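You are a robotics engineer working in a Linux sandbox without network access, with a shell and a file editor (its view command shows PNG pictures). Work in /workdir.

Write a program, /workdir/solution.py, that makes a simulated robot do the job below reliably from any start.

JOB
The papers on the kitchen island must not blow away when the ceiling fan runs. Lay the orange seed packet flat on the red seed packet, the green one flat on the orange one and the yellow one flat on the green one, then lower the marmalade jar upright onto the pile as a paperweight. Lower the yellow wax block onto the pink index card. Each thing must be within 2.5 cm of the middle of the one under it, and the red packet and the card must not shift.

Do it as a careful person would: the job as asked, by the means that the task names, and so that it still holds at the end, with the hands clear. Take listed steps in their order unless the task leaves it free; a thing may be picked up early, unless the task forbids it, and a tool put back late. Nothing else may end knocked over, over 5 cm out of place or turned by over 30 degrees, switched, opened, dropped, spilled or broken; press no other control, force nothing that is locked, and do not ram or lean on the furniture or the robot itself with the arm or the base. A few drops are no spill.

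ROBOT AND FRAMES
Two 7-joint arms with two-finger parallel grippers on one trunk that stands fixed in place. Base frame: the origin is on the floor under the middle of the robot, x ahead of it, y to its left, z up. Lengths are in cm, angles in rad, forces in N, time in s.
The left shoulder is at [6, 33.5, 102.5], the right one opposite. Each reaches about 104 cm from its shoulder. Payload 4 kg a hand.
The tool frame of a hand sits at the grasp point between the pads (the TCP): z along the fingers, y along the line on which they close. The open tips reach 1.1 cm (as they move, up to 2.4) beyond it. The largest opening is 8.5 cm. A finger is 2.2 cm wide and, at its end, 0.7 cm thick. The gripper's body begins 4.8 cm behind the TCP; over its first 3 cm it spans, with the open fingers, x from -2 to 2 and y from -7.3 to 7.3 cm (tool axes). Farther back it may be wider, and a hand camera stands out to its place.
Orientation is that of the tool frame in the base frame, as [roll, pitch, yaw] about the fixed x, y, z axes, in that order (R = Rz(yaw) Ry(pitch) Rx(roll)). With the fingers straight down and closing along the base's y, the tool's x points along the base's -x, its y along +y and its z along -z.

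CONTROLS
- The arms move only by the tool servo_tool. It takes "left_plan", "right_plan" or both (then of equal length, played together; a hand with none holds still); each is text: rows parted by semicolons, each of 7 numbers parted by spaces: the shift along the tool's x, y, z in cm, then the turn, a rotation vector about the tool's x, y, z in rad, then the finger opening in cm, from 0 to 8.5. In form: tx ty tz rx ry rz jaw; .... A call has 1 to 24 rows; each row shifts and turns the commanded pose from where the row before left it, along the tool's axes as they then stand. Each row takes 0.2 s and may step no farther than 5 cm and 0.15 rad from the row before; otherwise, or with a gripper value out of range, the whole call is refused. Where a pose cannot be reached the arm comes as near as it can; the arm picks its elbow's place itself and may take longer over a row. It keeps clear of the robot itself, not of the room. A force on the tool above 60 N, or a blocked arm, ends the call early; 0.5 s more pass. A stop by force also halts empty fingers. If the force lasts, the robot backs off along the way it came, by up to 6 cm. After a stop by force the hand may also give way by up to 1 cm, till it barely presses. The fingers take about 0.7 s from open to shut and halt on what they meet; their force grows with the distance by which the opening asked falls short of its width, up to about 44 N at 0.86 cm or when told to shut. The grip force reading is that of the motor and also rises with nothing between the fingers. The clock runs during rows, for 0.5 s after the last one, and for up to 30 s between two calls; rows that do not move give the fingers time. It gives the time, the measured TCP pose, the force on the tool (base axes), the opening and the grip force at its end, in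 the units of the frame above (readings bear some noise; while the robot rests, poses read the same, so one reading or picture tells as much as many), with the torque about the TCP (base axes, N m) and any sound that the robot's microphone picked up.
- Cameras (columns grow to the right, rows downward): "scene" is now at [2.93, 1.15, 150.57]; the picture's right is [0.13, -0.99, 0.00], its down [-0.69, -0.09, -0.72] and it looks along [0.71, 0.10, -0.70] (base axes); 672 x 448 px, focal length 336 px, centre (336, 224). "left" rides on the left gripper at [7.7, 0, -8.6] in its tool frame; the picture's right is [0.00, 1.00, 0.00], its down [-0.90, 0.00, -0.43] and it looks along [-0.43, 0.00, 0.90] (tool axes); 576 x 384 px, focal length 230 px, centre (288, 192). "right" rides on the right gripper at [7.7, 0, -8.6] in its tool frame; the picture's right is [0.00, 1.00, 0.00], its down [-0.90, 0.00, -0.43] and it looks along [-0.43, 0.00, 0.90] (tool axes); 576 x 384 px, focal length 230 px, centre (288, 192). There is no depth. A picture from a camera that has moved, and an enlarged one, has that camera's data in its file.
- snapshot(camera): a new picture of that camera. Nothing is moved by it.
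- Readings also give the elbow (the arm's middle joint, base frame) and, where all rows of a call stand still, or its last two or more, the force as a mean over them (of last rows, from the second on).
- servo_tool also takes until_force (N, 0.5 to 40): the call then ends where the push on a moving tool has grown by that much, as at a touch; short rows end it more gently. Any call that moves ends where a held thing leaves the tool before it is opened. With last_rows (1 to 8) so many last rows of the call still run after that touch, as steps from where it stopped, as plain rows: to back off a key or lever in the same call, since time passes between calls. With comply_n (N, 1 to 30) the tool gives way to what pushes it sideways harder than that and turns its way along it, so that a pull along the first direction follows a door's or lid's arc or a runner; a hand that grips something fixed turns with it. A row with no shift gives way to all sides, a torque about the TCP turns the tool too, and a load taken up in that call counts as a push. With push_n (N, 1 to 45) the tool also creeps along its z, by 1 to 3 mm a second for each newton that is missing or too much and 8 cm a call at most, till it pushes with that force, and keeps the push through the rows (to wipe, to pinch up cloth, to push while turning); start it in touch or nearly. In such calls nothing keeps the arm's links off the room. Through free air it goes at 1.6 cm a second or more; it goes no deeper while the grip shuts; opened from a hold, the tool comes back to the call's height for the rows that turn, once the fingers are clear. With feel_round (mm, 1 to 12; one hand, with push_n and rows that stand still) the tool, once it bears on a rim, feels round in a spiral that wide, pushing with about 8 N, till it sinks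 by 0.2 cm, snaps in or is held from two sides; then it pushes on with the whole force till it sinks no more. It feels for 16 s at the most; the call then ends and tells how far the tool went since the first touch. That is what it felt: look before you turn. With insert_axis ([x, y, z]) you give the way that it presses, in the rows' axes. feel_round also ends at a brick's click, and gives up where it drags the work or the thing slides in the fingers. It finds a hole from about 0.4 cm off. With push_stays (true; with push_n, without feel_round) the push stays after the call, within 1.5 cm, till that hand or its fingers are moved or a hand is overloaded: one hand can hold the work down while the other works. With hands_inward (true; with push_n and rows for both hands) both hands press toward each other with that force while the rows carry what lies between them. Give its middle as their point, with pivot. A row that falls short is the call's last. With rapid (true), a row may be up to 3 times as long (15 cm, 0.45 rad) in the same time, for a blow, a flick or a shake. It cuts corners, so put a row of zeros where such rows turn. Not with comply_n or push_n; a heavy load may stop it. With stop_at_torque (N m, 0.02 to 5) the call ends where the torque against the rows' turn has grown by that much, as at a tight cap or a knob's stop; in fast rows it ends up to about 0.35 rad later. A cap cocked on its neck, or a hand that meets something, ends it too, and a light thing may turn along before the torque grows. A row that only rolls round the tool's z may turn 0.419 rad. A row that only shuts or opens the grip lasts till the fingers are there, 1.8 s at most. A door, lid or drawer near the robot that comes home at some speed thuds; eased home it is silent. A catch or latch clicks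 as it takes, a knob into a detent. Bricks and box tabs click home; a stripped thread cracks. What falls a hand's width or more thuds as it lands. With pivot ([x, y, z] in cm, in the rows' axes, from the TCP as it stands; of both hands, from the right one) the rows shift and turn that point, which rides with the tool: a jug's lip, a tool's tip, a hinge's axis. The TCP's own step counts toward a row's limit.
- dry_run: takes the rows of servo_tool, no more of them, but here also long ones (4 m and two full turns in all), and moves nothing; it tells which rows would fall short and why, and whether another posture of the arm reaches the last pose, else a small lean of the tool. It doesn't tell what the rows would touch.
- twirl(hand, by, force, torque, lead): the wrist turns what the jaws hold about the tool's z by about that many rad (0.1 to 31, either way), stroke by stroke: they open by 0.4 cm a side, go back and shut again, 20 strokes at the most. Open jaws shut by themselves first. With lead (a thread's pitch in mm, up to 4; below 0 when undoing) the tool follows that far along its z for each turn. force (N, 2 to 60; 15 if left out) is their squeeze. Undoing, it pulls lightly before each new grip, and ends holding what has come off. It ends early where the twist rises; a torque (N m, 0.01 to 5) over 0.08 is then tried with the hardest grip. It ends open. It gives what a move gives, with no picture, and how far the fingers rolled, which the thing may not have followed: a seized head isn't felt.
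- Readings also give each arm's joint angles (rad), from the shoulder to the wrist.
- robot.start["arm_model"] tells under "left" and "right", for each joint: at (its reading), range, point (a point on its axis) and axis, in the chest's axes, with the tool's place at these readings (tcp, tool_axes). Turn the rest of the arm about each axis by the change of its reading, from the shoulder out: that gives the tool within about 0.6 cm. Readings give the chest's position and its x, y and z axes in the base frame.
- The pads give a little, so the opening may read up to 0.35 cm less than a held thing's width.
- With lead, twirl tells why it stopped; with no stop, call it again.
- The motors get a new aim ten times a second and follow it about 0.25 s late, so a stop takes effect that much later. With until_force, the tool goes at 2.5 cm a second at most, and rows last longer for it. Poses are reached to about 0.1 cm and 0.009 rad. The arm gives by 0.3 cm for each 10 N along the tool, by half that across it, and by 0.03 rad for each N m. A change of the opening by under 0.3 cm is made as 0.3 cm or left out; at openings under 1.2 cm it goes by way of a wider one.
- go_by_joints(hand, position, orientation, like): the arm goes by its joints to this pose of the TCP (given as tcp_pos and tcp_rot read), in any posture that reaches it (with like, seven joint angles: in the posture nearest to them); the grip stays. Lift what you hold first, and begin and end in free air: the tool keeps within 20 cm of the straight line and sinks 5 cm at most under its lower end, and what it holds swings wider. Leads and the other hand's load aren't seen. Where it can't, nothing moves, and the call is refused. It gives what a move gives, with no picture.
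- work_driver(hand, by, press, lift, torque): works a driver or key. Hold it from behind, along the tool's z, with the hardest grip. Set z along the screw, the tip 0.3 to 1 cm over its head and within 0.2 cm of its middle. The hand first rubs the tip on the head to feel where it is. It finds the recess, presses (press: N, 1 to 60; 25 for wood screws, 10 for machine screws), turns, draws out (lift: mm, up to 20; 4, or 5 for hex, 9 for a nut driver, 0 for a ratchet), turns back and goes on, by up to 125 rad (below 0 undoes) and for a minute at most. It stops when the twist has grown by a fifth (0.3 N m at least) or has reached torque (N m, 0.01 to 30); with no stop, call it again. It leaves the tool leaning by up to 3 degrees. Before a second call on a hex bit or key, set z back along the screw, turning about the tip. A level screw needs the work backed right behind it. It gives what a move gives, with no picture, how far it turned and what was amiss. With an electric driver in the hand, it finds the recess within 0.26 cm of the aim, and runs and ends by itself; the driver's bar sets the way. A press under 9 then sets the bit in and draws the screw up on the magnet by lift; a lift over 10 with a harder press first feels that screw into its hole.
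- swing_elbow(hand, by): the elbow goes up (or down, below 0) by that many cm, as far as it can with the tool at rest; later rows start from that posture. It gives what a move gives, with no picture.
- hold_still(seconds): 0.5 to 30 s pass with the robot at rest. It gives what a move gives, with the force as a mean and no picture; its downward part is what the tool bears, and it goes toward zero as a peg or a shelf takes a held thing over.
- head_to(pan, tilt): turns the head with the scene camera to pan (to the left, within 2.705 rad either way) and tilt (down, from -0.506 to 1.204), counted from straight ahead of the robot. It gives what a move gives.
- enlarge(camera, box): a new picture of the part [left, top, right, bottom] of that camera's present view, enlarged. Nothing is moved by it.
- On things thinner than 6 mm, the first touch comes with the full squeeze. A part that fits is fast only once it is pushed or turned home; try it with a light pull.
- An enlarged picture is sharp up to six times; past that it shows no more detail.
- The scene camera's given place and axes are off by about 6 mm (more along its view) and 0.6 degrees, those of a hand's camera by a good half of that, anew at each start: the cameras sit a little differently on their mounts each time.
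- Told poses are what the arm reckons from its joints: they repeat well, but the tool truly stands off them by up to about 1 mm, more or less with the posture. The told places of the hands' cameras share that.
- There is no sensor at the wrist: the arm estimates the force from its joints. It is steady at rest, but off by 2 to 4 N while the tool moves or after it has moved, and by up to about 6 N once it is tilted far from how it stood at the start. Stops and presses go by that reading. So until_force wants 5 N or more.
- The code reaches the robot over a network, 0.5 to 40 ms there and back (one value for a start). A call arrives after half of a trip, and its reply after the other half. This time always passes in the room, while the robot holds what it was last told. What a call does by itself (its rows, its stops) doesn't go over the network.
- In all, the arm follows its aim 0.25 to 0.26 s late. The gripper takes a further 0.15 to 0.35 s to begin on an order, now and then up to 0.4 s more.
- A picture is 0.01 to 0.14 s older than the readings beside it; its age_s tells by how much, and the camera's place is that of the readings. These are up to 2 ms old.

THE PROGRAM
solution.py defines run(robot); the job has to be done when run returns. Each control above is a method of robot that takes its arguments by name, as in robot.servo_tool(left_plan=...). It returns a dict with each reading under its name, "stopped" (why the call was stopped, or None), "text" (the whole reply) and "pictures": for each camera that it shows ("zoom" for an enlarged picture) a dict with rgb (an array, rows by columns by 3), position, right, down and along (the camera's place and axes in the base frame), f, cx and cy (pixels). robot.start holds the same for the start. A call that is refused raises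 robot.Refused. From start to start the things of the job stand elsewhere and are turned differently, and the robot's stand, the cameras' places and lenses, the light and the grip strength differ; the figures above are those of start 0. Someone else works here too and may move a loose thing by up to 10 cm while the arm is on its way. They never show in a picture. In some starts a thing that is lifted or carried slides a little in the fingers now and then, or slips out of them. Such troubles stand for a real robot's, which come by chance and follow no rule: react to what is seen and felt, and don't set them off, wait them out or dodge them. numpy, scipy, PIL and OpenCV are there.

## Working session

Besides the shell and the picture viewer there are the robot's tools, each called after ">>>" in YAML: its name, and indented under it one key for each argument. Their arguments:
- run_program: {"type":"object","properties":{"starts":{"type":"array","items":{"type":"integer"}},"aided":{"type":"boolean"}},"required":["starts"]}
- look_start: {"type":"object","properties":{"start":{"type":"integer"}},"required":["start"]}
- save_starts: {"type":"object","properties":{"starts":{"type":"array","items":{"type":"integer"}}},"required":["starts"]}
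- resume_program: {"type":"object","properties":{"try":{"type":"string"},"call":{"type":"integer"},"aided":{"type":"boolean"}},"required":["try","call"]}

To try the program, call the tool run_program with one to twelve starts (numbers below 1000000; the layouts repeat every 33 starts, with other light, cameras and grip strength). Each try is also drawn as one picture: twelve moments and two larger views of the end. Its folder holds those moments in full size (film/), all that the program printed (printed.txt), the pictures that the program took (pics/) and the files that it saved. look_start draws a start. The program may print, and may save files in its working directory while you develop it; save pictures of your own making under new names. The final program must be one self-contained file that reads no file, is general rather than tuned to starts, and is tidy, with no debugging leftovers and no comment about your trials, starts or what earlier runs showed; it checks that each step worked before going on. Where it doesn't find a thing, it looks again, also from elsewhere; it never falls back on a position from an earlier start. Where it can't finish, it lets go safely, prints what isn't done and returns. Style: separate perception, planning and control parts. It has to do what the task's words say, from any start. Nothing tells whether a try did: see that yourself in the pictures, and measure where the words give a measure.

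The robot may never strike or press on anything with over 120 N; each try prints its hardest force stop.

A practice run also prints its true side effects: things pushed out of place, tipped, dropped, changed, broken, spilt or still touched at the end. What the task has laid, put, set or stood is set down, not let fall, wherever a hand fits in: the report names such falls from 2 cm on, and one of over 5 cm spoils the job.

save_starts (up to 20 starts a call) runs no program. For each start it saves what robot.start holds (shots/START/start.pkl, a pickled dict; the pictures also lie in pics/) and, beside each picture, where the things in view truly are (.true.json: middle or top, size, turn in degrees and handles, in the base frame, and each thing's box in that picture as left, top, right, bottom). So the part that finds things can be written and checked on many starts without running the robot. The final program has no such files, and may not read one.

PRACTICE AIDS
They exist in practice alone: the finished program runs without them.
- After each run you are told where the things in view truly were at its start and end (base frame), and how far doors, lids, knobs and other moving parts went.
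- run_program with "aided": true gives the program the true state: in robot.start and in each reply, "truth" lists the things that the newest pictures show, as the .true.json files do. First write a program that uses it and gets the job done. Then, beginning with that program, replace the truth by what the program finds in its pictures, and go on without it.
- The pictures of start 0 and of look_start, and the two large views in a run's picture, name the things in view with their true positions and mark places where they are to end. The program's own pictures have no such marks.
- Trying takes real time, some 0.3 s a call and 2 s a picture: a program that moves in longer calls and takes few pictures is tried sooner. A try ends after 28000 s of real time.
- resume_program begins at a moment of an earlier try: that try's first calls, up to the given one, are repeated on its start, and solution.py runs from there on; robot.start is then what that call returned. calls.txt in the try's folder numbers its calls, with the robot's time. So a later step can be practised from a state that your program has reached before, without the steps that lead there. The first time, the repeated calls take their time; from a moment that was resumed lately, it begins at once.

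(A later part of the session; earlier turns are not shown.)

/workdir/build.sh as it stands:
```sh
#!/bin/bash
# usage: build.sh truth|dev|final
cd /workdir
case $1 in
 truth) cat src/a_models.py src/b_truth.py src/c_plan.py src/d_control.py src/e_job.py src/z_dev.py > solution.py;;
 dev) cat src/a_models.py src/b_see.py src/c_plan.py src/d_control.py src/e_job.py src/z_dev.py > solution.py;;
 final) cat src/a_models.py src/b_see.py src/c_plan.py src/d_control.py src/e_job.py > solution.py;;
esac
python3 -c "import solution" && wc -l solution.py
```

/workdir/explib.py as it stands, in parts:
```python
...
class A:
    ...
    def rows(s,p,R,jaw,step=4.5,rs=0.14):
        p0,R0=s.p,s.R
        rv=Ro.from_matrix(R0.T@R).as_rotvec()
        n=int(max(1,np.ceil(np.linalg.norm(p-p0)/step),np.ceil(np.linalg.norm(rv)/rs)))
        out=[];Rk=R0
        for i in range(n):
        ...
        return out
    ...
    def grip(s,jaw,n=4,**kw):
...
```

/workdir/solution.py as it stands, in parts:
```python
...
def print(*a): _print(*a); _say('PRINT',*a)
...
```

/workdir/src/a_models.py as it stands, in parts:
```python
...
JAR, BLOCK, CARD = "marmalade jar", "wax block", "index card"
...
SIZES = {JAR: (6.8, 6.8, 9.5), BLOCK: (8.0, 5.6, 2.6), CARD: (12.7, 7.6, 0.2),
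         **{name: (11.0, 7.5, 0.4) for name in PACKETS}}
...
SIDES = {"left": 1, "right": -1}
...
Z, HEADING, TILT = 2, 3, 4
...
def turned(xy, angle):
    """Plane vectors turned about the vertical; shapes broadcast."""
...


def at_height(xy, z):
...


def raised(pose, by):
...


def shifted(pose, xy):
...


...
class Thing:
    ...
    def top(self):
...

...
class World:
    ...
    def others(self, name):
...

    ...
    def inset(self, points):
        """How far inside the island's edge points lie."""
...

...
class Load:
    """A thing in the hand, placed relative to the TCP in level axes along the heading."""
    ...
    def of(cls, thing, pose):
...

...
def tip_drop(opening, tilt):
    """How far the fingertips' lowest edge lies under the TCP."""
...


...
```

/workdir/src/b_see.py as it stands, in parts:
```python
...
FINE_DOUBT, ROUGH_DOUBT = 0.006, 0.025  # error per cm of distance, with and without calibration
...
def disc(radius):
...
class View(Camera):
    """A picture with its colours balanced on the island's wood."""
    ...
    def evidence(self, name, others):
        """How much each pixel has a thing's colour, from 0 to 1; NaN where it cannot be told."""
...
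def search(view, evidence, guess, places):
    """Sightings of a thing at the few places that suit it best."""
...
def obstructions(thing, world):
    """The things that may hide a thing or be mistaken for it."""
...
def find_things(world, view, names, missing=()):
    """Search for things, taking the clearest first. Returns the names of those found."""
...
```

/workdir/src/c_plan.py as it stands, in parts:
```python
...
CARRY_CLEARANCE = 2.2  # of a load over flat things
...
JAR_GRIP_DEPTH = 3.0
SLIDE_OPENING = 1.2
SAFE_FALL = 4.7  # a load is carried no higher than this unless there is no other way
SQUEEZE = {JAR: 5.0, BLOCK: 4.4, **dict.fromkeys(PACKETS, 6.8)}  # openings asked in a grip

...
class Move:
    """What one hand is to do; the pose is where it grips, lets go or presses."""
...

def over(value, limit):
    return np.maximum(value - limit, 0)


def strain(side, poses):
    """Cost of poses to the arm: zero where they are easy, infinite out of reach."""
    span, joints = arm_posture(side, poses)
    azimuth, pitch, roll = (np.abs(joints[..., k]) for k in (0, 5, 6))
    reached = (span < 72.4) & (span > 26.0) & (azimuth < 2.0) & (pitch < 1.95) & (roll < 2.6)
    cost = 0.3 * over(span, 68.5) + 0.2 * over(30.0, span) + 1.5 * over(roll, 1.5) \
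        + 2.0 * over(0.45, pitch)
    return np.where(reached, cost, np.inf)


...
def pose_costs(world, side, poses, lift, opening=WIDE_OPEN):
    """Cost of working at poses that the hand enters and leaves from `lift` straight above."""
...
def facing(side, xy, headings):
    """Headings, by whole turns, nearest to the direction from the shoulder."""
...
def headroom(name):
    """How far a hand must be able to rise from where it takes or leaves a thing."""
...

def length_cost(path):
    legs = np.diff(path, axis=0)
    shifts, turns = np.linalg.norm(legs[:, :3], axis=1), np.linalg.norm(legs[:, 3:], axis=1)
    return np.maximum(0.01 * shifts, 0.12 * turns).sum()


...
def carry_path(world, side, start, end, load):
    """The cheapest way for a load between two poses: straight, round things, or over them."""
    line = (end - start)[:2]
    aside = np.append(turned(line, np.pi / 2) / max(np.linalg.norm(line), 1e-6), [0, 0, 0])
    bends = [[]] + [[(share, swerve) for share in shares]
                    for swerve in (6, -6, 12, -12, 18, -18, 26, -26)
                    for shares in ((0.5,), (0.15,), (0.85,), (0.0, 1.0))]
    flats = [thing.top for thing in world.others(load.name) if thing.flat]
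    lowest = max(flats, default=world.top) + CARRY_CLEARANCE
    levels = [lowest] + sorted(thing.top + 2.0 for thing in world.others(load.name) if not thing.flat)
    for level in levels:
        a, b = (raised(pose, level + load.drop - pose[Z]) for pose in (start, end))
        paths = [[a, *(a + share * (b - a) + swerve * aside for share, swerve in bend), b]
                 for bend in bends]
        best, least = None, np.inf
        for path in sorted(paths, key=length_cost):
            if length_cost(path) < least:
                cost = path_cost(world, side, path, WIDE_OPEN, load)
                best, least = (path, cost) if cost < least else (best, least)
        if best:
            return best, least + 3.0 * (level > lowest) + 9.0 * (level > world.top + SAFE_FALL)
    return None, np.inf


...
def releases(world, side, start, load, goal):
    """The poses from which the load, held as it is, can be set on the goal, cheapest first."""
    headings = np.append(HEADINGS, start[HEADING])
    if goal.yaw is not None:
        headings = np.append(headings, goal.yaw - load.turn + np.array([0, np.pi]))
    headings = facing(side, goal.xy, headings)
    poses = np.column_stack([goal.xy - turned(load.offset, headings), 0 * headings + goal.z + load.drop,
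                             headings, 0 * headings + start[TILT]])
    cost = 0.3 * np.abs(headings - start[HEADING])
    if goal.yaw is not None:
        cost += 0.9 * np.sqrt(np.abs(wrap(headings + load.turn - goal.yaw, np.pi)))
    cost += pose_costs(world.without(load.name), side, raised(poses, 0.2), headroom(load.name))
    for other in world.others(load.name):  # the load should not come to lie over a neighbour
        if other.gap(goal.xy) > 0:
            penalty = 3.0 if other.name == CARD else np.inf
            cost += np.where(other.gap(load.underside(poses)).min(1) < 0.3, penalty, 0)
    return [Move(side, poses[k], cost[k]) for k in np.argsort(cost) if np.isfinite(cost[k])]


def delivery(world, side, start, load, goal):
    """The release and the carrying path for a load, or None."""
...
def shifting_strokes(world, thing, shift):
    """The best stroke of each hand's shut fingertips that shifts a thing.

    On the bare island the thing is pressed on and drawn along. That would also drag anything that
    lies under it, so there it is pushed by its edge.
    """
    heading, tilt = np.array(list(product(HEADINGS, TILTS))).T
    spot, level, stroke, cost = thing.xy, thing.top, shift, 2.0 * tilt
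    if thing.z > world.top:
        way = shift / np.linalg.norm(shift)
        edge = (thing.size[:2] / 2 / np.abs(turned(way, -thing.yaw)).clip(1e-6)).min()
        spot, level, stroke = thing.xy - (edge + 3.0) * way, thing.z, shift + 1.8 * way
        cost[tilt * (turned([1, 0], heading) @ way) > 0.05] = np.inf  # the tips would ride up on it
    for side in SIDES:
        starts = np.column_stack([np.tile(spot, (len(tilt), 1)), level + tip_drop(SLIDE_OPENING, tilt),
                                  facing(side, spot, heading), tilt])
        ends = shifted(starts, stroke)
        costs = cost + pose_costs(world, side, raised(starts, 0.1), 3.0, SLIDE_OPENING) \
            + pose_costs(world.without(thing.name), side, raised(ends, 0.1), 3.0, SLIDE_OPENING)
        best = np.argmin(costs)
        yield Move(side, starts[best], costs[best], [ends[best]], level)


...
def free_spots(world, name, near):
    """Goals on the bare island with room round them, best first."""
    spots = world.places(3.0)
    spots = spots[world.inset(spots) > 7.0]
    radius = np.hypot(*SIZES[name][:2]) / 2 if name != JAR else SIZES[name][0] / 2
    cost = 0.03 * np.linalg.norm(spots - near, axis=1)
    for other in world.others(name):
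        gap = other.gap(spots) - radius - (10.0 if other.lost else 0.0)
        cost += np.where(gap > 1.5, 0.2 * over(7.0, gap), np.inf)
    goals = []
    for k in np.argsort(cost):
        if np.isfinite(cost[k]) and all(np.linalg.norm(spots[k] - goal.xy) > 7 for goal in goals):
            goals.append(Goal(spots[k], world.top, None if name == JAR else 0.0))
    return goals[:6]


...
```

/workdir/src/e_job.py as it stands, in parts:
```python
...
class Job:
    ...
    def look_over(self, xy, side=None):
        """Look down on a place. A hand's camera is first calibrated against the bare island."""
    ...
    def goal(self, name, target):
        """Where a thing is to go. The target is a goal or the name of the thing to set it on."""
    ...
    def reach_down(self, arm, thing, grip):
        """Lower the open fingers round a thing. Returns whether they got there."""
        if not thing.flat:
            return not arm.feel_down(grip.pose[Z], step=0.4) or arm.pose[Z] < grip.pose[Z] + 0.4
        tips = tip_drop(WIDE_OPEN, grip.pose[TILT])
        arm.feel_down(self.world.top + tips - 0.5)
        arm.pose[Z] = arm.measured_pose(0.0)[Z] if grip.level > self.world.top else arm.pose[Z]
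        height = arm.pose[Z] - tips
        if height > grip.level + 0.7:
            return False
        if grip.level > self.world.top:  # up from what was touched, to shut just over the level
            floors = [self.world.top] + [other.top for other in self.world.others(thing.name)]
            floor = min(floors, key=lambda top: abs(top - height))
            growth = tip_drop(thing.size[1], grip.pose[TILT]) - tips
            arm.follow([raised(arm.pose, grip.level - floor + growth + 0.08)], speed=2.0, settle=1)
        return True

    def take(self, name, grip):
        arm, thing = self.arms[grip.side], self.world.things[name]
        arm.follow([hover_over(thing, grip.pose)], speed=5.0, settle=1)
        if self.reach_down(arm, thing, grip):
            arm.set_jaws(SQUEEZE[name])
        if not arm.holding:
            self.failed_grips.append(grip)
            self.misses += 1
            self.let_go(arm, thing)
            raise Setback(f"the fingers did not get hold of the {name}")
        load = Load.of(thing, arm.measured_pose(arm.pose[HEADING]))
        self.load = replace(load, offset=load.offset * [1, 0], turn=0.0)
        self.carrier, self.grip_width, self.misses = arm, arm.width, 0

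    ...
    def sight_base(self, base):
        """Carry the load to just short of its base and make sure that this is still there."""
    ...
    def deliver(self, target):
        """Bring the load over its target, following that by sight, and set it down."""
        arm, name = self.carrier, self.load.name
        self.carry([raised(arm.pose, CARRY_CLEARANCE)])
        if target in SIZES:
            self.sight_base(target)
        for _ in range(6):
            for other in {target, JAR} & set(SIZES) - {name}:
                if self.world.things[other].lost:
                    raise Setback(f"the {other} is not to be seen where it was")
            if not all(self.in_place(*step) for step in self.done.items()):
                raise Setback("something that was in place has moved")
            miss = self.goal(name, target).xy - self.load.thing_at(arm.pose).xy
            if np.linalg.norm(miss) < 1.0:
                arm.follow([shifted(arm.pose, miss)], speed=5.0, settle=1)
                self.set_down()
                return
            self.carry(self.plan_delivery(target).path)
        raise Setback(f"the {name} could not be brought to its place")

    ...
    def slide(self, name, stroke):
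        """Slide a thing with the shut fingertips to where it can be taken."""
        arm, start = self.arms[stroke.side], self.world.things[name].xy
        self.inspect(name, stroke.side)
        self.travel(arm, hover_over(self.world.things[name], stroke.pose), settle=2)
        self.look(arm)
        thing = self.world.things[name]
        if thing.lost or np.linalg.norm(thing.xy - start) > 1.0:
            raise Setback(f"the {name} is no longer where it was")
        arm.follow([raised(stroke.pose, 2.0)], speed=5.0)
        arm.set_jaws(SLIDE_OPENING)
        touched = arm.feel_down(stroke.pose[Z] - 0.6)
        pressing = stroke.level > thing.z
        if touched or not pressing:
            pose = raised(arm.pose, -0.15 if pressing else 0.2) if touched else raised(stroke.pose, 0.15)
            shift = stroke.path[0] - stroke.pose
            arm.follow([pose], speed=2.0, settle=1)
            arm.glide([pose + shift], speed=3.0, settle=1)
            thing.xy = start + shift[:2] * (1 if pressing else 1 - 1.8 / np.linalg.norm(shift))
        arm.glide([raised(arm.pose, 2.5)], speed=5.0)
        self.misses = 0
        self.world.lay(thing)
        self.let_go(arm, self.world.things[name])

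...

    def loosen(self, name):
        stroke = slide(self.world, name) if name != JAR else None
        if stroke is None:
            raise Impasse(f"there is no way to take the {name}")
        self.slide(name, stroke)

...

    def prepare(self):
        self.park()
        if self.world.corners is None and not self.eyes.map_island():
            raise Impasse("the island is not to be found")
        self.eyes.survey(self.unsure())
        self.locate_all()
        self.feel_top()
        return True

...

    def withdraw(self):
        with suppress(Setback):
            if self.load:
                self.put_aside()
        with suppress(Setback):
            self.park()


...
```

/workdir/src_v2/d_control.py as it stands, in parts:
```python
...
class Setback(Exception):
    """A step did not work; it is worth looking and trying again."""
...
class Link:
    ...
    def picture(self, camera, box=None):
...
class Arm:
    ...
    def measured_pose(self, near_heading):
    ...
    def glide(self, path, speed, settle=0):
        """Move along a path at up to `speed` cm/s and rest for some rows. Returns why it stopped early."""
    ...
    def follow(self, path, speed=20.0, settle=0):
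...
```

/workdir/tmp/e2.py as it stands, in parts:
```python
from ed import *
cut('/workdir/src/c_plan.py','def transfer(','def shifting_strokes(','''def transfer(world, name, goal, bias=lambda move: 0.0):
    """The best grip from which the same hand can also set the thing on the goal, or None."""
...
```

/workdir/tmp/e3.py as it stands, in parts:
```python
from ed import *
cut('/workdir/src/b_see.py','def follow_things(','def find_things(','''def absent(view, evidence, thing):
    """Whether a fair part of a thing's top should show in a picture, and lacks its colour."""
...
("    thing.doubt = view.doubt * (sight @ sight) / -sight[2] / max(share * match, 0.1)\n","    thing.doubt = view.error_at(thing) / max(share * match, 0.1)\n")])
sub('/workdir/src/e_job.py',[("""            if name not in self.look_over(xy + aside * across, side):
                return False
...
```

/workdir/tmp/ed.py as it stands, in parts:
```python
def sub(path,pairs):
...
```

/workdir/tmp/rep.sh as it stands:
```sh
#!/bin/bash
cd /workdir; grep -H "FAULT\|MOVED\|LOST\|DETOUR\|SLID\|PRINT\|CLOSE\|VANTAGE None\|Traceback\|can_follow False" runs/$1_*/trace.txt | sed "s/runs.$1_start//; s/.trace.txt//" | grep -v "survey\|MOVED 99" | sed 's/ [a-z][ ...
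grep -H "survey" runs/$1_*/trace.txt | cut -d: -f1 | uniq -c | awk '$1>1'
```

```bash
cd /workdir; tmp/rep.sh 018 | grep -v "look" | cut -c1-130; for s in 14 8; do echo; grep -A22 "FAULT jar" runs/018_start$s/trace.txt | cut -c1-150; done
```

```text
10:  69.4 FAULT base red packet [-7.45  5.16]
10:  98.9 FAULT base orange packet [-2.69 -2.04]
10: 103.2 PRINT Setback: something that was in place has moved
10: 164.1 FAULT base green packet [5.13 7.31]
10: 165.0 PRINT Setback: there is no free way for the yellow packet
10: 241.9 FAULT base yellow packet [-7.81  2.94]
10: 264.2 FAULT jar at gap 2.2
10: 307.1 FAULT base index card [-4.84  4.37]
14:  70.1 FAULT base red packet [4.19 7.5 ]
14: 101.1 FAULT base orange packet [-3.95 -0.03]
14: 106.6 PRINT Setback: the orange packet is not to be seen where it was
14: 169.0 FAULT base green packet [-4.6   5.54]
14: 199.8 FAULT base yellow packet [-0.66  2.97]
14: 212.7 FAULT jar at gap 0.3
14: 259.1 FAULT base index card [-2.92 -1.21]
22:  57.8 FAULT base red packet [3.43 7.48]
22:  87.6 FAULT base orange packet [-0.68  3.08]
22:  95.4 PRINT Setback: the orange packet is not to be seen where it was
22: 169.4 FAULT base green packet [ 1.08 -6.84]
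22: 202.0 FAULT base yellow packet [ 6.85 -6.44]
22: 224.4 PRINT Setback: the yellow packet is not to be seen where it was
22: 277.7 FAULT jar at gap -2.0
22: 315.2 FAULT base index card [-4.14 -1.58]
23:  60.6 FAULT base red packet [ 2.78 -1.3 ]
23:  65.1 PRINT Setback: the red packet is not to be seen where it was
23: 128.1 FAULT base orange packet [3.06 3.16]
23: 132.4 PRINT Setback: the orange packet is not to be seen where it was
23: 194.0 FAULT base green packet [-0.19 -3.91]
23: 197.1 PRINT Setback: the yellow packet slipped out of the fingers
23: 247.9 FAULT base yellow packet [-4.56  0.76]
23: 267.2 FAULT jar at gap 1.1
23: 313.4 FAULT base index card [2.29 6.93]
4:  60.8 FAULT base red packet [-0.98  6.13]
4:  64.4 PRINT Setback: the orange packet slipped out of the fingers
4: 112.1 FAULT base orange packet [-1.94 -2.8 ]
4: 117.8 PRINT Setback: the orange packet is not to be seen where it was
4: 180.8 FAULT base green packet [6.47 2.59]
4: 210.8 FAULT base yellow packet [-1.48 -4.61]
4: 230.9 FAULT jar at gap 2.3
4: 268.6 FAULT base index card [ 4.08 -4.63]
8:  66.3 FAULT base red packet [3.7 4.8]
8:  95.8 FAULT base orange packet [0.46 8.69]
8: 125.8 FAULT base green packet [-0.2   5.39]
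8: 153.6 FAULT base yellow packet [2.05 7.34]
8: 157.9 PRINT Setback: the marmalade jar slid down in the fingers
8: 193.1 FAULT jar at gap 0.2
8: 233.1 FAULT base index card [-2.33  2.25]
      2 runs/018_start10/trace.txt
      2 runs/018_start22/trace.txt
      2 runs/018_start8/trace.txt

 212.7 FAULT jar at gap 0.3
 214.7 set_jaws 7.1 l (37.29 13.47 10.36 h-105 t0) err [-0.03 -0.01 -0.08] F [0.1, 0.4, -1.5] w 7.13 g 1
 216.8 set_jaws 5.0 l (37.29 13.47 10.36 h-105 t0) err [-0.03 -0.01 -0.06] F [-0.4, 2.2, 0.0] w 6.01 g 38
 218.1 feel_down True low 8.16 l (37.30 13.42 10.29 h-105 t0) err [0. 0. 0.] F [1.0, 1.9, 0.7] w 6.01 g 38
 219.4 glide 1 l (37.30 13.42 12.49 h-105 t0) err [-0.04  0.07 -0.1 ] F [0.7, 0.8, -5.6] w 6.01 g 37 
 219.4 look #37 l mar(0.5) wax(0.3) ind(0.3) red(0.4) MOVED 3.2 [31.62 12.18] z0.0 ora(0.4) gre(0.4) yel*(0.2)
 219.4 check_load marmalade jar off [-0. -0.] turn 0 drop 8.66
 220.5 glide 1 l (36.33 13.25 12.49 h-105 t0) err [-0.05  0.08 -0.08] F [1.6, 3.2, -4.6] w 6.01 g 37 
 221.4 glide 1 l (35.36 13.07 12.49 h-105 t0) err [-0.03  0.06 -0.08] F [1.8, 1.4, -3.4] w 6.01 g 37 
 222.3 glide 1 l (34.39 12.90 12.49 h-105 t0) err [-0.05  0.06 -0.12] F [2.6, 0.7, -4.9] w 6.01 g 37 
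 223.3 glide 1 l (33.42 12.73 12.49 h-105 t0) err [-0.02  0.09 -0.09] F [2.2, 1.6, -3.9] w 6.01 g 38 
 224.2 glide 1 l (32.45 12.56 12.49 h-105 t0) err [-0.05  0.08 -0.12] F [0.9, 2.3, -3.5] w 6.01 g 37 
 225.1 glide 1 l (31.48 12.38 12.49 h-105 t0) err [-0.04  0.06 -0.07] F [2.2, 0.9, -4.0] w 6.01 g 37 
 225.1 look #38 l mar(0.5) wax(0.3) ind(0.3) red(0.4) ora(0.4) gre(0.4) yel*(0.2)
 225.1 check_load marmalade jar off [-0. -0.] turn 0 drop 8.66
 226.2 glide 1 l (31.30 12.30 12.49 h-105 t0) err [-0.04  0.03 -0.1 ] F [2.7, 1.9, -2.9] w 6.01 g 38 
 230.6 feel_down True low 8.29 l (31.27 12.30 10.40 h-105 t0) err [0. 0. 0.] F [0.4, 0.3, -0.3] w 6.01 g 37
 232.7 set_jaws 8.5 l (31.27 12.30 10.40 h-105 t0) err [ 0.01 -0.02 -0.12] F [1.0, 0.4, -0.1] w 8.51 g 0
 233.8 glide 1 l (31.27 12.30 14.08 h-105 t0) err [-0.04  0.05 -0.04] F [0.3, 0.7, -2.0] w 8.51 g 0 
 236.2 glide 1 l (30.50 12.94 18.03 h-40 t0) err [-0.02  0.05 -0.06] F [1.2, 1.7, -2.0] w 8.51 g 0 
 237.8 jump l (39.15 23.38 18.03 h-17 t1) err [0.06 0.   0.04] F [1.4, -1.3, -0.5] w 8.51 g 0
 237.8 look #39 l wax(0.3) ind(0.3) red(0.4) ora(0.4) gre(0.4) yel*(0.2) mar(1.0)
 240.7 jump l (21.76 2.63 18.03 h-63 t1) err [ 0.02 -0.01  0.01] F [1.4, 1.8, -1.0] w 8.51 g 0

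 193.1 FAULT jar at gap 0.2
 195.2 set_jaws 7.1 l (71.02 11.36 10.31 h0 t40) err [-0.01  0.03  0.01] F [0.2, -0.3, -2.8] w 7.18 g 0
 197.3 set_jaws 5.0 l (71.02 11.36 10.31 h0 t40) err [-0.    0.04 -0.03] F [0.0, 0.7, -1.2] w 5.62 g 19
 198.9 feel_down True low 8.11 l (71.09 11.32 10.22 h0 t40) err [0. 0. 0.] F [0.0, 0.0, 0.1] w 5.62 g 20
 200.2 glide 1 l (71.09 11.32 12.42 h0 t40) err [-0.09  0.08 -0.12] F [-0.6, 0.8, -6.0] w 5.62 g 19 
 200.2 look #38 l wax(0.4) ind(0.4) red(0.2) ora(0.2) gre(0.2) yel*(0.3) mar(0.5)
 200.2 check_load marmalade jar off [-0.03 -0.  ] turn 0 drop 8.60
 201.4 glide 1 l (71.91 11.85 12.42 h-0 t40) err [-0.08  0.13 -0.08] F [0.5, 1.0, -5.7] w 5.62 g 20 
 202.3 glide 1 l (72.74 12.37 12.42 h-0 t40) err [-0.05  0.11 -0.13] F [-0.5, 0.1, -5.4] w 5.62 g 19 
 203.2 glide 1 l (73.56 12.90 12.42 h-0 t40) err [-0.08  0.16 -0.11] F [-0.5, -0.2, -2.9] w 5.62 g 19 
 204.1 glide 1 l (74.39 13.42 12.42 h-0 t40) err [-0.11  0.1  -0.07] F [-0.2, 0.1, -4.1] w 5.62 g 20 
 205.0 glide 1 l (75.21 13.95 12.42 h-0 t40) err [-0.06  0.11 -0.15] F [-0.3, -0.1, -5.8] w 5.62 g 19 
 205.9 glide 1 l (76.03 14.47 12.42 h-0 t40) err [-0.07  0.13 -0.08] F [0.0, 1.0, -4.9] w 5.62 g 19 
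 205.9 look #39 l wax(0.4) ind(0.4) red(0.2) ora(0.2) gre(0.2) yel(0.3) mar(0.5)
 205.9 check_load marmalade jar off [-0.03 -0.  ] turn 0 drop 8.60
 206.8 glide 1 l (76.03 14.47 12.42 h-0 t40) err [-0.07  0.12 -0.04] F [0.0, 1.0, -4.8] w 5.62 g 19 
 211.6 feel_down True low 8.22 l (75.94 14.56 10.31 h-0 t40) err [0. 0. 0.] F [0.7, 0.3, -1.4] w 5.62 g 19
 213.5 set_jaws 8.5 l (75.94 14.56 10.31 h-0 t40) err [-0.01  0.   -0.1 ] F [1.0, 0.2, -0.8] w 8.51 g 0
 214.8 glide 1 l (75.94 14.56 14.53 h-0 t40) err [-0.02  0.   -0.07] F [0.2, 0.7, -1.8] w 8.51 g 0 
 216.1 glide 1 l (67.25 16.91 18.02 h-15 t25) err [-0.04  0.03 -0.11] F [0.2, -0.6, -0.7] w 8.51 g 0 
 217.3 jump l (64.25 4.92 18.02 h-26 t25) err [0.03 0.02 0.01] F [0.0, 1.8, -0.9] w 8.51 g 0
 217.3 look #40 l wax*(0.4) ind*(0.4) red(0.2) ora(0.2) gre(0.2) yel*(0.3) mar*(0.3)
 217.3 ADVANCE wax block | ora 0.00 z0.4 gre 0.00 z0.8 yel 0.26 z1.2 mar 0.33 z1.6 wax 15.71 z0.0 | [ 75.56 -31.87] [ 59.98 -29.84]
```

```bash
cd /workdir; rm -rf src_v3; cp -r src src_v3; ./build.sh final; awk 'length>100{print FILENAME":"FNR": "$0}' src/[a-e]_[msjpc]*.py; python3 - <<'E'
import ast,re,collections
s=open('/workdir/solution.py').read(); t=ast.parse(s)
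names=set()
for n in ast.walk(t):
    if isinstance(n,(ast.FunctionDef,ast.ClassDef)): names.add(n.name)
for n in t.body:
    if isinstance(n,ast.Assign):
        for x in ast.walk(n.targets[0]):
            if isinstance(x,ast.Name): names.add(x.id)
    if isinstance(n,(ast.Import,ast.ImportFrom)): names|={a.asname or a.name for a in n.names}
print([n for n in names if len(re.findall(r'\b'+n+r'\b',s))<2])
E
python3 -m pyflakes solution.py 2>&1 | head -3; python3 -m pycodestyle --max-line-length=100 solution.py 2>&1 | head -3
```

```text
1637 solution.py
src/b_see.py:91:         drab = (self.value < 0.3) | ((self.saturation < 0.12) & (self.value < 0.8) & (overexposed == 0))
src/b_see.py:175:     """Points and normals round a thing, or the jar's lid, as a camera sees it at one or many poses."""
src/b_see.py:187:     """For each normal: how far along it the colour ends (or NaN), and whether it is in plain view."""
src/b_see.py:312:         for sighting in search(view, view.evidence(name, obstructions(thing, world)), thing, places):
src/b_see.py:380:         found = find_things(fresh, View(self.link.picture("scene", box), fresh, ROUGH_DOUBT), set(SIZES))
src/c_plan.py:125:     cost = cost + 2.0 * tilt + 4.0 * over(tilt, 0.6) + pose_costs(rest, side, poses, headroom(thing.name))
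src/c_plan.py:128:     return [Move(side, poses[k], cost[k], level=level[k]) for k in np.argsort(cost) if np.isfinite(cost[k])]
src/c_plan.py:166:     levels = [lowest] + sorted(thing.top + 2.0 for thing in world.others(load.name) if not thing.flat)
src/c_plan.py:194:     poses = np.column_stack([goal.xy - turned(load.offset, headings), 0 * headings + goal.z + load.drop,
src/c_plan.py:217:     """The share of a thing's outline that a hand's camera sees ahead of the fingers and the load."""
src/c_plan.py:284:         starts = np.column_stack([np.tile(spot, (len(tilt), 1)), level + tip_drop(SLIDE_OPENING, tilt),
src/c_plan.py:361:     """A pose clear over all things from which the hand's camera sees a place and its surroundings."""
src/c_plan.py:376:     """A way for the empty hand: straight, or else by way of poses over its ends. None if blocked."""
src/d_control.py:97:         """Move along a path at up to `speed` cm/s and rest for some rows. Returns why it stopped early."""
src/d_control.py:107:         """Go by the joints to a pose high over everything, into the posture with the elbow on top."""
src/e_job.py:32:             path = [raised(end, over(self.world.top + 14.0, end[Z])) for end in (arm.pose, pose)] + [pose]
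src/e_job.py:55:         """The hand to look at a place with: the nearer one, unless the other is at work and near."""
src/e_job.py:97:             across *= 1 if self.world.inset(xy + 10 * across) > self.world.inset(xy - 10 * across) else -1
src/e_job.py:189:                 release = delivery(self.world, grip.side, grip.pose, Load.of(thing, grip.pose), goal)
src/e_job.py:327:                 arm.glide([raised(arm.pose, 0.12)], speed=2.0)  # or the tips would drag what is below
src/e_job.py:359:             pose = raised(arm.pose, -0.15 if pressing else 0.2) if touched else raised(stroke.pose, 0.15)
[]
python3.13: No module named pyflakes
python3.13: No module named pycodestyle
```

```bash
cd /workdir; cat > tmp/e4.py <<'E'
from ed import *
sub('/workdir/src/b_see.py',[
("""        drab = (self.value < 0.3) | ((self.saturation < 0.12) & (self.value < 0.8) & (overexposed == 0))
        drab = cv2.morphologyEx(drab.astype(np.uint8), cv2.MORPH_CLOSE, disc(2))
""","""        grey = (self.saturation < 0.12) & (self.value < 0.8) & (overexposed == 0)
        drab = (grey | (self.value < 0.3)).astype(np.uint8)
        drab = cv2.morphologyEx(drab, cv2.MORPH_CLOSE, disc(2))
"""),
('"""Points and normals round a thing, or the jar\'s lid, as a camera sees it at one or many poses."""','"""Points and normals round a thing, or the jar\'s lid, as seen at one or many poses."""'),
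('"""For each normal: how far along it the colour ends (or NaN), and whether it is in plain view."""','"""For each normal: how far along it the colour ends (or NaN), and whether it is in view."""'),
("""        for sighting in search(view, view.evidence(name, obstructions(thing, world)), thing, places):
""","""        evidence = view.evidence(name, obstructions(thing, world))
        for sighting in search(view, evidence, thing, places):
"""),
("""        found = find_things(fresh, View(self.link.picture("scene", box), fresh, ROUGH_DOUBT), set(SIZES))
""","""        view = View(self.link.picture("scene", box), fresh, ROUGH_DOUBT)
        found = find_things(fresh, view, set(SIZES))
"""),
])
sub('/workdir/src/c_plan.py',[
("""    cost = cost + 2.0 * tilt + 4.0 * over(tilt, 0.6) + pose_costs(rest, side, poses, headroom(thing.name))
""","""    cost = cost + 2.0 * tilt + 4.0 * over(tilt, 0.6)
    cost += pose_costs(rest, side, poses, headroom(thing.name))
"""),
("""    return [Move(side, poses[k], cost[k], level=level[k]) for k in np.argsort(cost) if np.isfinite(cost[k])]
""","""    return [Move(side, poses[k], cost[k], level=level[k]) for k in cheapest_first(cost)]
"""),
("""    return [Move(side, poses[k], cost[k]) for k in np.argsort(cost) if np.isfinite(cost[k])]
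""","""    return [Move(side, poses[k], cost[k]) for k in cheapest_first(cost)]
"""),
("""    for k in np.argsort(cost):
        if np.isfinite(cost[k]) and all(np.linalg.norm(spots[k] - goal.xy) > 7 for goal in goals):
""","""    for k in cheapest_first(cost):
        if all(np.linalg.norm(spots[k] - goal.xy) > 7.0 for goal in goals):
"""),
("""def strain(side, poses):""",'''def cheapest_first(costs):
    """The indices of the finite costs, in rising order of cost."""
    return [k for k in np.argsort(costs) if np.isfinite(costs[k])]


def strain(side, poses):'''),
("""    flats = [thing.top for thing in world.others(load.name) if thing.flat]
    lowest = max(flats, default=world.top) + CARRY_CLEARANCE
    levels = [lowest] + sorted(thing.top + 2.0 for thing in world.others(load.name) if not thing.flat)
    for level in levels:
""","""    others = world.others(load.name)
    lowest = max((thing.top for thing in others if thing.flat), default=world.top) + CARRY_CLEARANCE
    for level in [lowest, *sorted(thing.top + 2.0 for thing in others if not thing.flat)]:
"""),
("""    poses = np.column_stack([goal.xy - turned(load.offset, headings), 0 * headings + goal.z + load.drop,
                             headings, 0 * headings + start[TILT]])
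""","""    places = at_height(goal.xy - turned(load.offset, headings), goal.z + load.drop)
    poses = np.column_stack([places, headings, np.full(len(headings), start[TILT])])
"""),
('"""The share of a thing\'s outline that a hand\'s camera sees ahead of the fingers and the load."""','"""The share of a thing\'s outline that a hand\'s camera sees past the fingers and the load."""'),
("""        starts = np.column_stack([np.tile(spot, (len(tilt), 1)), level + tip_drop(SLIDE_OPENING, tilt),
                                  facing(side, spot, heading), tilt])
""","""        starts = np.column_stack([places, facing(side, spot, heading), tilt])
"""),
("""    for side in SIDES:
        starts =""","""    places = at_height(np.tile(spot, (len(tilt), 1)), level + tip_drop(SLIDE_OPENING, tilt))
    for side in SIDES:
        starts ="""),
("""        spot, level, stroke = thing.xy - (edge + 3.0) * way, thing.z, shift + 1.8 * way
        cost[tilt * (turned([1, 0], heading) @ way) > 0.05] = np.inf  # the tips would ride up on it
""","""        spot = thing.xy - (edge + RUN_UP + SLIDE_OPENING) * way
        level, stroke = thing.z, shift + RUN_UP * way
        cost[tilt * (turned([1, 0], heading) @ way) > 0.05] = np.inf  # the tips would ride up on it
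"""),
("SLIDE_OPENING = 1.2\n","SLIDE_OPENING = 1.2\nRUN_UP = 1.8  # of the fingertips before they meet an edge that they are to push\n"),
('"""A pose clear over all things from which the hand\'s camera sees a place and its surroundings."""','"""A pose clear over all things from which the hand\'s camera sees a place and round it."""'),
('"""A way for the empty hand: straight, or else by way of poses over its ends. None if blocked."""','"""A way for the empty hand, straight or through poses over its ends, or None."""'),
("def length_cost(path):\n",'def length_cost(path):\n    """Cost of a path\'s length and turns alone."""\n'),
("def over(value, limit):\n",'def over(value, limit):\n    """By how much a value exceeds a limit, or zero."""\n'),
])
sub('/workdir/src/d_control.py',[
('"""Move along a path at up to `speed` cm/s and rest for some rows. Returns why it stopped early."""','"""Move along a path at `speed` cm/s and rest for some rows. Returns why it stopped early."""'),
('"""Go by the joints to a pose high over everything, into the posture with the elbow on top."""','"""Go by the joints to a pose high over everything, ending with the elbow on top."""'),
])
sub('/workdir/src/e_job.py',[
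("""            path = [raised(end, over(self.world.top + 14.0, end[Z])) for end in (arm.pose, pose)] + [pose]
""","""            height = self.world.top + 14.0
            path = [*(raised(end, over(height, end[Z])) for end in (arm.pose, pose)), pose]
"""),
('"""The hand to look at a place with: the nearer one, unless the other is at work and near."""','"""The hand to look at a place with: the nearer one, unless the other is out and near."""'),
("""            across *= 1 if self.world.inset(xy + 10 * across) > self.world.inset(xy - 10 * across) else -1
            if name not in self.look_over(xy + aside * across, side):
""","""            inward = max(across, -across, key=lambda way: self.world.inset(xy + 10.0 * way))
            if name not in self.look_over(xy + aside * inward, side):
"""),
("""                release = delivery(self.world, grip.side, grip.pose, Load.of(thing, grip.pose), goal)
""","""                load = Load.of(thing, grip.pose)
                release = delivery(self.world, grip.side, grip.pose, load, goal)
"""),
("""                arm.glide([raised(arm.pose, 0.12)], speed=2.0)  # or the tips would drag what is below
""","""                arm.glide([raised(arm.pose, 0.12)], speed=2.0)  # lest the tips drag what is below
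"""),
("""        pressing = stroke.level > thing.z
        if touched or not pressing:
            pose = raised(arm.pose, -0.15 if pressing else 0.2) if touched else raised(stroke.pose, 0.15)
            shift = stroke.path[0] - stroke.pose
            arm.follow([pose], speed=2.0, settle=1)
            arm.glide([pose + shift], speed=3.0, settle=1)
            thing.xy = start + shift[:2] * (1 if pressing else 1 - 1.8 / np.linalg.norm(shift))
""","""        pressing = stroke.level > thing.z
        if touched or not pressing:
            shift = (stroke.path[0] - stroke.pose)[:2]
            if pressing:
                pose, thing.xy = raised(arm.pose, -0.15), start + shift
            else:
                pose = raised(arm.pose, 0.2) if touched else raised(stroke.pose, 0.15)
                thing.xy = start + shift * (1 - RUN_UP / np.linalg.norm(shift))
            arm.follow([pose], speed=2.0, settle=1)
            arm.glide([shifted(pose, shift)], speed=3.0, settle=1)
"""),
("""        arm.pose[Z] = arm.measured_pose(0.0)[Z] if grip.level > self.world.top else arm.pose[Z]
        height = arm.pose[Z] - tips
        if height > grip.level + 0.7:
            return False
        if grip.level > self.world.top:  # up from what was touched, to shut just over the level
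""","""        borne = grip.level > self.world.top
        if borne:
            arm.pose[Z] = arm.measured_pose(0.0)[Z]
        height = arm.pose[Z] - tips
        if height > grip.level + 0.7:
            return False
        if borne:  # up from what was touched, to shut just over what bears the thing
"""),
("""            for other in {target, JAR} & set(SIZES) - {name}:
                if self.world.things[other].lost:
                    raise Setback(f"the {other} is not to be seen where it was")
""","""            for other in self.world.others(name):
                if other.lost and other.name in (target, JAR):
                    raise Setback(f"the {other.name} is not to be seen where it was")
"""),
("        if target in SIZES:\n            self.sight_base(target)","        if not isinstance(target, Goal):\n            self.sight_base(target)"),
("    def take(self, name, grip):\n",'    def take(self, name, grip):\n        """Grip a thing from the pose over it, and make sure that it is held."""\n'),
("    def loosen(self, name):\n",'    def loosen(self, name):\n        """Slide a thing that cannot be taken as it lies."""\n'),
("    def prepare(self):\n",'    def prepare(self):\n        """Find the island and all the things on it."""\n'),
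("    def withdraw(self):\n",'    def withdraw(self):\n        """Put down whatever is still held and take both hands away."""\n'),
])
E
cd tmp; python3 e4.py; cd ..; ./build.sh dev; awk 'length>100{print FILENAME":"FNR": "$0}' src/[a-e]_[msjpc]*.py;  OMP_NUM_THREADS=1 python3 offplan.py plain 1 > tmp/p2.txt; diff <(cut -d' ' -f1,3- tmp/p1.txt) <(cut -d' ' -f1,3- tmp/p2.txt)
```

```text
1742 solution.py
src/d_control.py:97:         """Move along a path at `speed` cm/s and rest for some rows. Returns why it stopped early."""
```

>>> run_program:
  starts: [152,153,155,156,159,161,162,163,164,165,168,169]

```text
start 152: the program ran to its end; ended at 309 s after 209 calls; force stops 0; side effects: none; picture: runs/019_start152/film.png
truly, at the start (base frame, cm): carrot seed packet middle [80.9, 35.0, 88.2], turned -90.0 degrees; tomato seed packet middle [69.0, 1.4, 88.2], turned 56.0 degrees; bean seed packet middle [67.7, 18.2, 88.2], turned -90.0 degrees; corn seed packet middle [78.1, -25.8, 88.2], turned -90.0 degrees; marmalade jar middle [85.4, 22.2, 92.7], turned -100.0 degrees; beeswax block middle [89.1, -21.8, 89.3], turned -117.0 degrees; batch card middle [69.2, -13.2, 88.1], turned -148.0 degrees
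truly, at the end (base frame, cm): carrot seed packet middle [69.1, 1.5, 88.6], turned -123.0 degrees; tomato seed packet middle [69.1, 1.4, 88.2], turned 56.0 degrees; bean seed packet middle [69.2, 1.6, 89.0], turned -123.0 degrees; corn seed packet middle [69.0, 1.6, 89.4], turned -90.0 degrees; marmalade jar middle [68.9, 1.5, 94.3], turned -104.0 degrees; beeswax block middle [69.3, -13.1, 89.5], turned -148.0 degrees; batch card middle [69.2, -13.2, 88.1], turned -148.0 degrees
Setback: the green packet slipped out of the fingers
Setback: the green packet slipped out of the fingers
Setback: the wax block slipped out of the fingers

start 153: the program ran to its end; ended at 237 s after 165 calls; force stops 0; side effects: none; picture: runs/019_start153/film.png
truly, at the start (base frame, cm): carrot seed packet middle [54.4, 8.8, 88.2], turned -90.0 degrees; tomato seed packet middle [56.4, -1.3, 88.2], turned 98.0 degrees; bean seed packet middle [76.0, 17.2, 88.2], turned -90.0 degrees; corn seed packet middle [66.7, -31.5, 88.2], turned -90.0 degrees; marmalade jar middle [78.0, -23.4, 92.7], turned -150.0 degrees; beeswax block middle [47.0, -39.1, 89.3], turned 48.0 degrees; batch card middle [45.8, -22.5, 88.1], turned -143.0 degrees
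truly, at the end (base frame, cm): carrot seed packet middle [56.4, -1.2, 88.6], turned -82.0 degrees; tomato seed packet middle [56.5, -1.3, 88.2], turned 98.0 degrees; bean seed packet middle [56.1, -1.1, 89.0], turned -83.0 degrees; corn seed packet middle [55.9, -1.2, 89.4], turned -83.0 degrees; marmalade jar middle [56.2, -1.3, 94.3], turned -145.0 degrees; beeswax block middle [46.0, -22.5, 89.5], turned 37.0 degrees; batch card middle [45.8, -22.5, 88.1], turned -143.0 degrees

start 155: the program ran to its end; ended at 281 s after 195 calls; force stops 0; side effects: none; picture: runs/019_start155/film.png
truly, at the start (base frame, cm): carrot seed packet middle [48.4, 25.8, 88.2], turned -90.0 degrees; tomato seed packet middle [52.6, 4.6, 88.2], turned 141.0 degrees; bean seed packet middle [60.8, 16.0, 88.2], turned -90.0 degrees; corn seed packet middle [71.9, -30.3, 88.2], turned -90.0 degrees; marmalade jar middle [78.5, -14.4, 92.7], turned -175.0 degrees; beeswax block middle [65.1, -15.5, 89.3], turned 108.0 degrees; batch card middle [48.8, -24.7, 88.1], turned -46.0 degrees
truly, at the end (base frame, cm): carrot seed packet middle [52.6, 4.4, 88.6], turned -39.0 degrees; tomato seed packet middle [52.7, 4.6, 88.2], turned 141.0 degrees; bean seed packet middle [52.3, 4.3, 89.0], turned -39.0 degrees; corn seed packet middle [52.3, 4.2, 89.4], turned -39.0 degrees; marmalade jar middle [52.3, 4.1, 94.3], turned -175.0 degrees; beeswax block middle [48.8, -24.5, 89.5], turned 133.0 degrees; batch card middle [48.8, -24.7, 88.1], turned -47.0 degrees
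Setback: the orange packet slipped out of the fingers
Setback: the yellow packet slipped out of the fingers

start 156: the program ran to its end; ended at 212 s after 147 calls; force stops 0; side effects: none; picture: runs/019_start156/film.png
truly, at the start (base frame, cm): carrot seed packet middle [57.3, 36.1, 88.2], turned -90.0 degrees; tomato seed packet middle [53.4, 26.9, 88.2], turned -100.0 degrees; bean seed packet middle [80.1, 35.7, 88.2], turned -90.0 degrees; corn seed packet middle [77.3, 5.0, 88.2], turned -90.0 degrees; marmalade jar middle [71.9, 20.9, 92.7], turned -50.0 degrees; beeswax block middle [73.9, -9.0, 89.3], turned 47.0 degrees; batch card middle [58.5, 0.9, 88.1], turned -82.0 degrees
truly, at the end (base frame, cm): carrot seed packet middle [53.5, 27.0, 88.6], turned -100.0 degrees; tomato seed packet middle [53.5, 26.9, 88.2], turned -100.0 degrees; bean seed packet middle [53.4, 27.1, 89.0], turned -100.0 degrees; corn seed packet middle [53.1, 27.2, 89.4], turned -100.0 degrees; marmalade jar middle [53.6, 27.1, 94.3], turned -50.0 degrees; beeswax block middle [58.5, 0.8, 89.5], turned 99.0 degrees; batch card middle [58.5, 0.9, 88.1], turned -82.0 degrees

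start 159: the program ran to its end; ended at 242 s after 167 calls; force stops 0; side effects: none; picture: runs/019_start159/film.png
truly, at the start (base frame, cm): carrot seed packet middle [59.0, 21.7, 88.2], turned -90.0 degrees; tomato seed packet middle [56.7, -1.1, 88.2], turned 164.0 degrees; bean seed packet middle [72.6, 30.1, 88.2], turned -90.0 degrees; corn seed packet middle [82.4, -14.1, 88.2], turned -90.0 degrees; marmalade jar middle [82.6, 2.4, 92.7], turned 127.0 degrees; beeswax block middle [58.7, -19.1, 89.3], turned 149.0 degrees; batch card middle [70.5, -1.5, 88.1], turned -81.0 degrees
truly, at the end (base frame, cm): carrot seed packet middle [56.8, -1.0, 88.6], turned 164.0 degrees; tomato seed packet middle [56.8, -1.2, 88.2], turned 164.0 degrees; bean seed packet middle [56.8, -0.7, 89.0], turned 165.0 degrees; corn seed packet middle [56.9, -1.0, 89.4], turned -15.0 degrees; marmalade jar middle [57.0, -1.2, 94.3], turned 157.0 degrees; beeswax block middle [70.5, -1.6, 89.5], turned -150.0 degrees; batch card middle [70.5, -1.5, 88.1], turned -81.0 degrees

start 161: the program ran to its end; ended at 258 s after 178 calls; force stops 0; side effects: none; picture: runs/019_start161/film.png
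truly, at the start (base frame, cm): carrot seed packet middle [48.8, 18.8, 88.2], turned -90.0 degrees; tomato seed packet middle [55.1, -5.5, 88.2], turned -31.0 degrees; bean seed packet middle [77.7, 20.8, 88.2], turned -90.0 degrees; corn seed packet middle [74.4, -47.2, 88.2], turned -90.0 degrees; marmalade jar middle [74.5, -7.7, 92.7], turned -94.0 degrees; beeswax block middle [44.8, -30.8, 89.3], turned 10.0 degrees; batch card middle [67.3, -31.7, 88.1], turned -88.0 degrees
truly, at the end (base frame, cm): carrot seed packet middle [55.1, -5.5, 88.6], turned -31.0 degrees; tomato seed packet middle [55.1, -5.5, 88.2], turned -31.0 degrees; bean seed packet middle [55.1, -5.4, 89.0], turned 149.0 degrees; corn seed packet middle [55.0, -5.6, 89.4], turned -31.0 degrees; marmalade jar middle [55.3, -5.5, 94.3], turned -93.0 degrees; beeswax block middle [67.3, -31.6, 89.5], turned -87.0 degrees; batch card middle [67.3, -31.7, 88.1], turned -88.0 degrees
Setback: the orange packet slipped out of the fingers

start 162: the program ran to its end; ended at 230 s after 164 calls; force stops 0; side effects: none; picture: runs/019_start162/film.png
truly, at the start (base frame, cm): carrot seed packet middle [74.1, 9.2, 88.2], turned -90.0 degrees; tomato seed packet middle [48.0, 4.2, 88.2], turned -48.0 degrees; bean seed packet middle [75.3, 0.5, 88.2], turned -90.0 degrees; corn seed packet middle [64.4, -25.1, 88.2], turned -90.0 degrees; marmalade jar middle [76.9, -32.9, 92.7], turned -43.0 degrees; beeswax block middle [70.7, -49.8, 89.3], turned -4.0 degrees; batch card middle [50.0, -39.9, 88.1], turned 141.0 degrees
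truly, at the end (base frame, cm): carrot seed packet middle [48.0, 4.1, 88.6], turned -75.0 degrees; tomato seed packet middle [48.1, 4.2, 88.2], turned -48.0 degrees; bean seed packet middle [47.9, 3.8, 89.0], turned -75.0 degrees; corn seed packet middle [47.8, 3.7, 89.4], turned -75.0 degrees; marmalade jar middle [47.8, 3.9, 94.3], turned -43.0 degrees; beeswax block middle [50.0, -39.9, 89.5], turned -39.0 degrees; batch card middle [50.0, -39.9, 88.1], turned 141.0 degrees

start 163: the program ran to its end; ended at 207 s after 150 calls; force stops 0; side effects: none; picture: runs/019_start163/film.png
truly, at the start (base frame, cm): carrot seed packet middle [31.2, 33.9, 88.2], turned -90.0 degrees; tomato seed packet middle [33.7, 20.9, 88.2], turned 44.0 degrees; bean seed packet middle [56.3, 33.7, 88.2], turned -90.0 degrees; corn seed packet middle [53.5, -6.4, 88.2], turned -90.0 degrees; marmalade jar middle [52.2, 7.4, 92.7], turned 55.0 degrees; beeswax block middle [45.9, -17.0, 89.3], turned -153.0 degrees; batch card middle [34.1, -3.9, 88.1], turned 28.0 degrees
truly, at the end (base frame, cm): carrot seed packet middle [33.7, 20.9, 88.6], turned -136.0 degrees; tomato seed packet middle [33.8, 20.9, 88.2], turned 44.0 degrees; bean seed packet middle [33.8, 21.0, 89.0], turned -136.0 degrees; corn seed packet middle [33.7, 21.1, 89.4], turned -136.0 degrees; marmalade jar middle [33.8, 20.9, 94.3], turned 55.0 degrees; beeswax block middle [45.9, -17.0, 89.3], turned -153.0 degrees; batch card middle [34.1, -3.9, 88.1], turned 28.0 degrees
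Giving up: the marmalade jar is not to be found
Not done: the marmalade jar is not on the yellow packet
Not done: the wax block is not on the index card

start 164: the program ran to its end; ended at 230 s after 153 calls; force stops 0; side effects: none; picture: runs/019_start164/film.png
truly, at the start (base frame, cm): carrot seed packet middle [52.4, 41.6, 88.2], turned -90.0 degrees; tomato seed packet middle [57.3, 15.9, 88.2], turned -65.0 degrees; bean seed packet middle [64.3, 41.4, 88.2], turned -90.0 degrees; corn seed packet middle [75.1, -9.8, 88.2], turned -90.0 degrees; marmalade jar middle [70.2, 31.8, 92.7], turned 104.0 degrees; beeswax block middle [58.8, -21.4, 89.3], turned -58.0 degrees; batch card middle [57.2, 3.4, 88.1], turned 10.0 degrees
truly, at the end (base frame, cm): carrot seed packet middle [57.4, 15.8, 88.6], turned -65.0 degrees; tomato seed packet middle [57.4, 15.9, 88.2], turned -65.0 degrees; bean seed packet middle [57.1, 15.8, 89.0], turned -65.0 degrees; corn seed packet middle [56.9, 15.8, 89.4], turned -65.0 degrees; marmalade jar middle [57.1, 15.7, 94.3], turned 105.0 degrees; beeswax block middle [57.2, 3.4, 89.5], turned -45.0 degrees; batch card middle [57.2, 3.4, 88.1], turned 10.0 degrees

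start 165: the program ran to its end; ended at 259 s after 164 calls; force stops 0; side effects: none; picture: runs/019_start165/film.png
truly, at the start (base frame, cm): carrot seed packet middle [58.0, 21.4, 88.2], turned -90.0 degrees; tomato seed packet middle [82.9, -1.1, 88.2], turned 104.0 degrees; bean seed packet middle [84.0, 20.3, 88.2], turned -90.0 degrees; corn seed packet middle [81.6, -22.1, 88.2], turned -90.0 degrees; marmalade jar middle [90.0, 32.8, 92.7], turned -55.0 degrees; beeswax block middle [62.2, -16.3, 89.3], turned -168.0 degrees; batch card middle [58.9, 9.2, 88.1], turned -140.0 degrees
truly, at the end (base frame, cm): carrot seed packet middle [83.0, -1.2, 88.6], turned -76.0 degrees; tomato seed packet middle [83.0, -1.1, 88.2], turned 104.0 degrees; bean seed packet middle [82.8, -1.1, 89.0], turned -105.0 degrees; corn seed packet middle [82.8, -1.2, 89.4], turned -75.0 degrees; marmalade jar middle [82.8, -1.3, 94.3], turned -51.0 degrees; beeswax block middle [59.0, 9.2, 89.5], turned -140.0 degrees; batch card middle [58.9, 9.2, 88.1], turned -140.0 degrees

start 168: the program ran to its end; ended at 262 s after 177 calls; force stops 0; side effects: none; picture: runs/019_start168/film.png
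truly, at the start (base frame, cm): carrot seed packet middle [60.8, 19.8, 88.2], turned -90.0 degrees; tomato seed packet middle [79.3, 24.9, 88.2], turned -20.0 degrees; bean seed packet middle [74.7, 40.3, 88.2], turned -90.0 degrees; corn seed packet middle [68.5, -24.7, 88.2], turned -90.0 degrees; marmalade jar middle [75.1, 6.2, 92.7], turned 111.0 degrees; beeswax block middle [83.2, -20.8, 89.3], turned -101.0 degrees; batch card middle [54.7, -13.5, 88.1], turned 26.0 degrees
truly, at the end (base frame, cm): carrot seed packet middle [79.3, 24.9, 88.6], turned -60.0 degrees; tomato seed packet middle [79.3, 24.9, 88.2], turned -20.0 degrees; bean seed packet middle [79.2, 24.8, 89.0], turned -60.0 degrees; corn seed packet middle [79.0, 24.9, 89.4], turned -61.0 degrees; marmalade jar middle [78.9, 24.8, 94.3], turned 111.0 degrees; beeswax block middle [54.7, -13.5, 89.5], turned -119.0 degrees; batch card middle [54.7, -13.5, 88.1], turned 26.0 degrees
Setback: the orange packet slipped out of the fingers

start 169: the program ran to its end; ended at 275 s after 196 calls; force stops 0; side effects: none; picture: runs/019_start169/film.png
truly, at the start (base frame, cm): carrot seed packet middle [57.4, 25.2, 88.2], turned -90.0 degrees; tomato seed packet middle [50.4, 2.7, 88.2], turned -174.0 degrees; bean seed packet middle [84.4, 29.8, 88.2], turned -90.0 degrees; corn seed packet middle [61.1, -1.8, 88.2], turned -90.0 degrees; marmalade jar middle [74.6, -2.0, 92.7], turned -104.0 degrees; beeswax block middle [83.1, -28.9, 89.3], turned -70.0 degrees; batch card middle [50.6, -16.1, 88.1], turned 31.0 degrees
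truly, at the end (base frame, cm): carrot seed packet middle [50.5, 2.6, 88.6], turned -174.0 degrees; tomato seed packet middle [50.5, 2.6, 88.2], turned -174.0 degrees; bean seed packet middle [50.6, 3.0, 89.0], turned -174.0 degrees; corn seed packet middle [50.6, 3.2, 89.4], turned -174.0 degrees; marmalade jar middle [50.3, 3.0, 94.3], turned -102.0 degrees; beeswax block middle [50.6, -16.2, 89.5], turned 31.0 degrees; batch card middle [50.6, -16.1, 88.1], turned 31.0 degrees
Setback: the orange packet slipped out of the fingers
Setback: the green packet slipped out of the fingers
```

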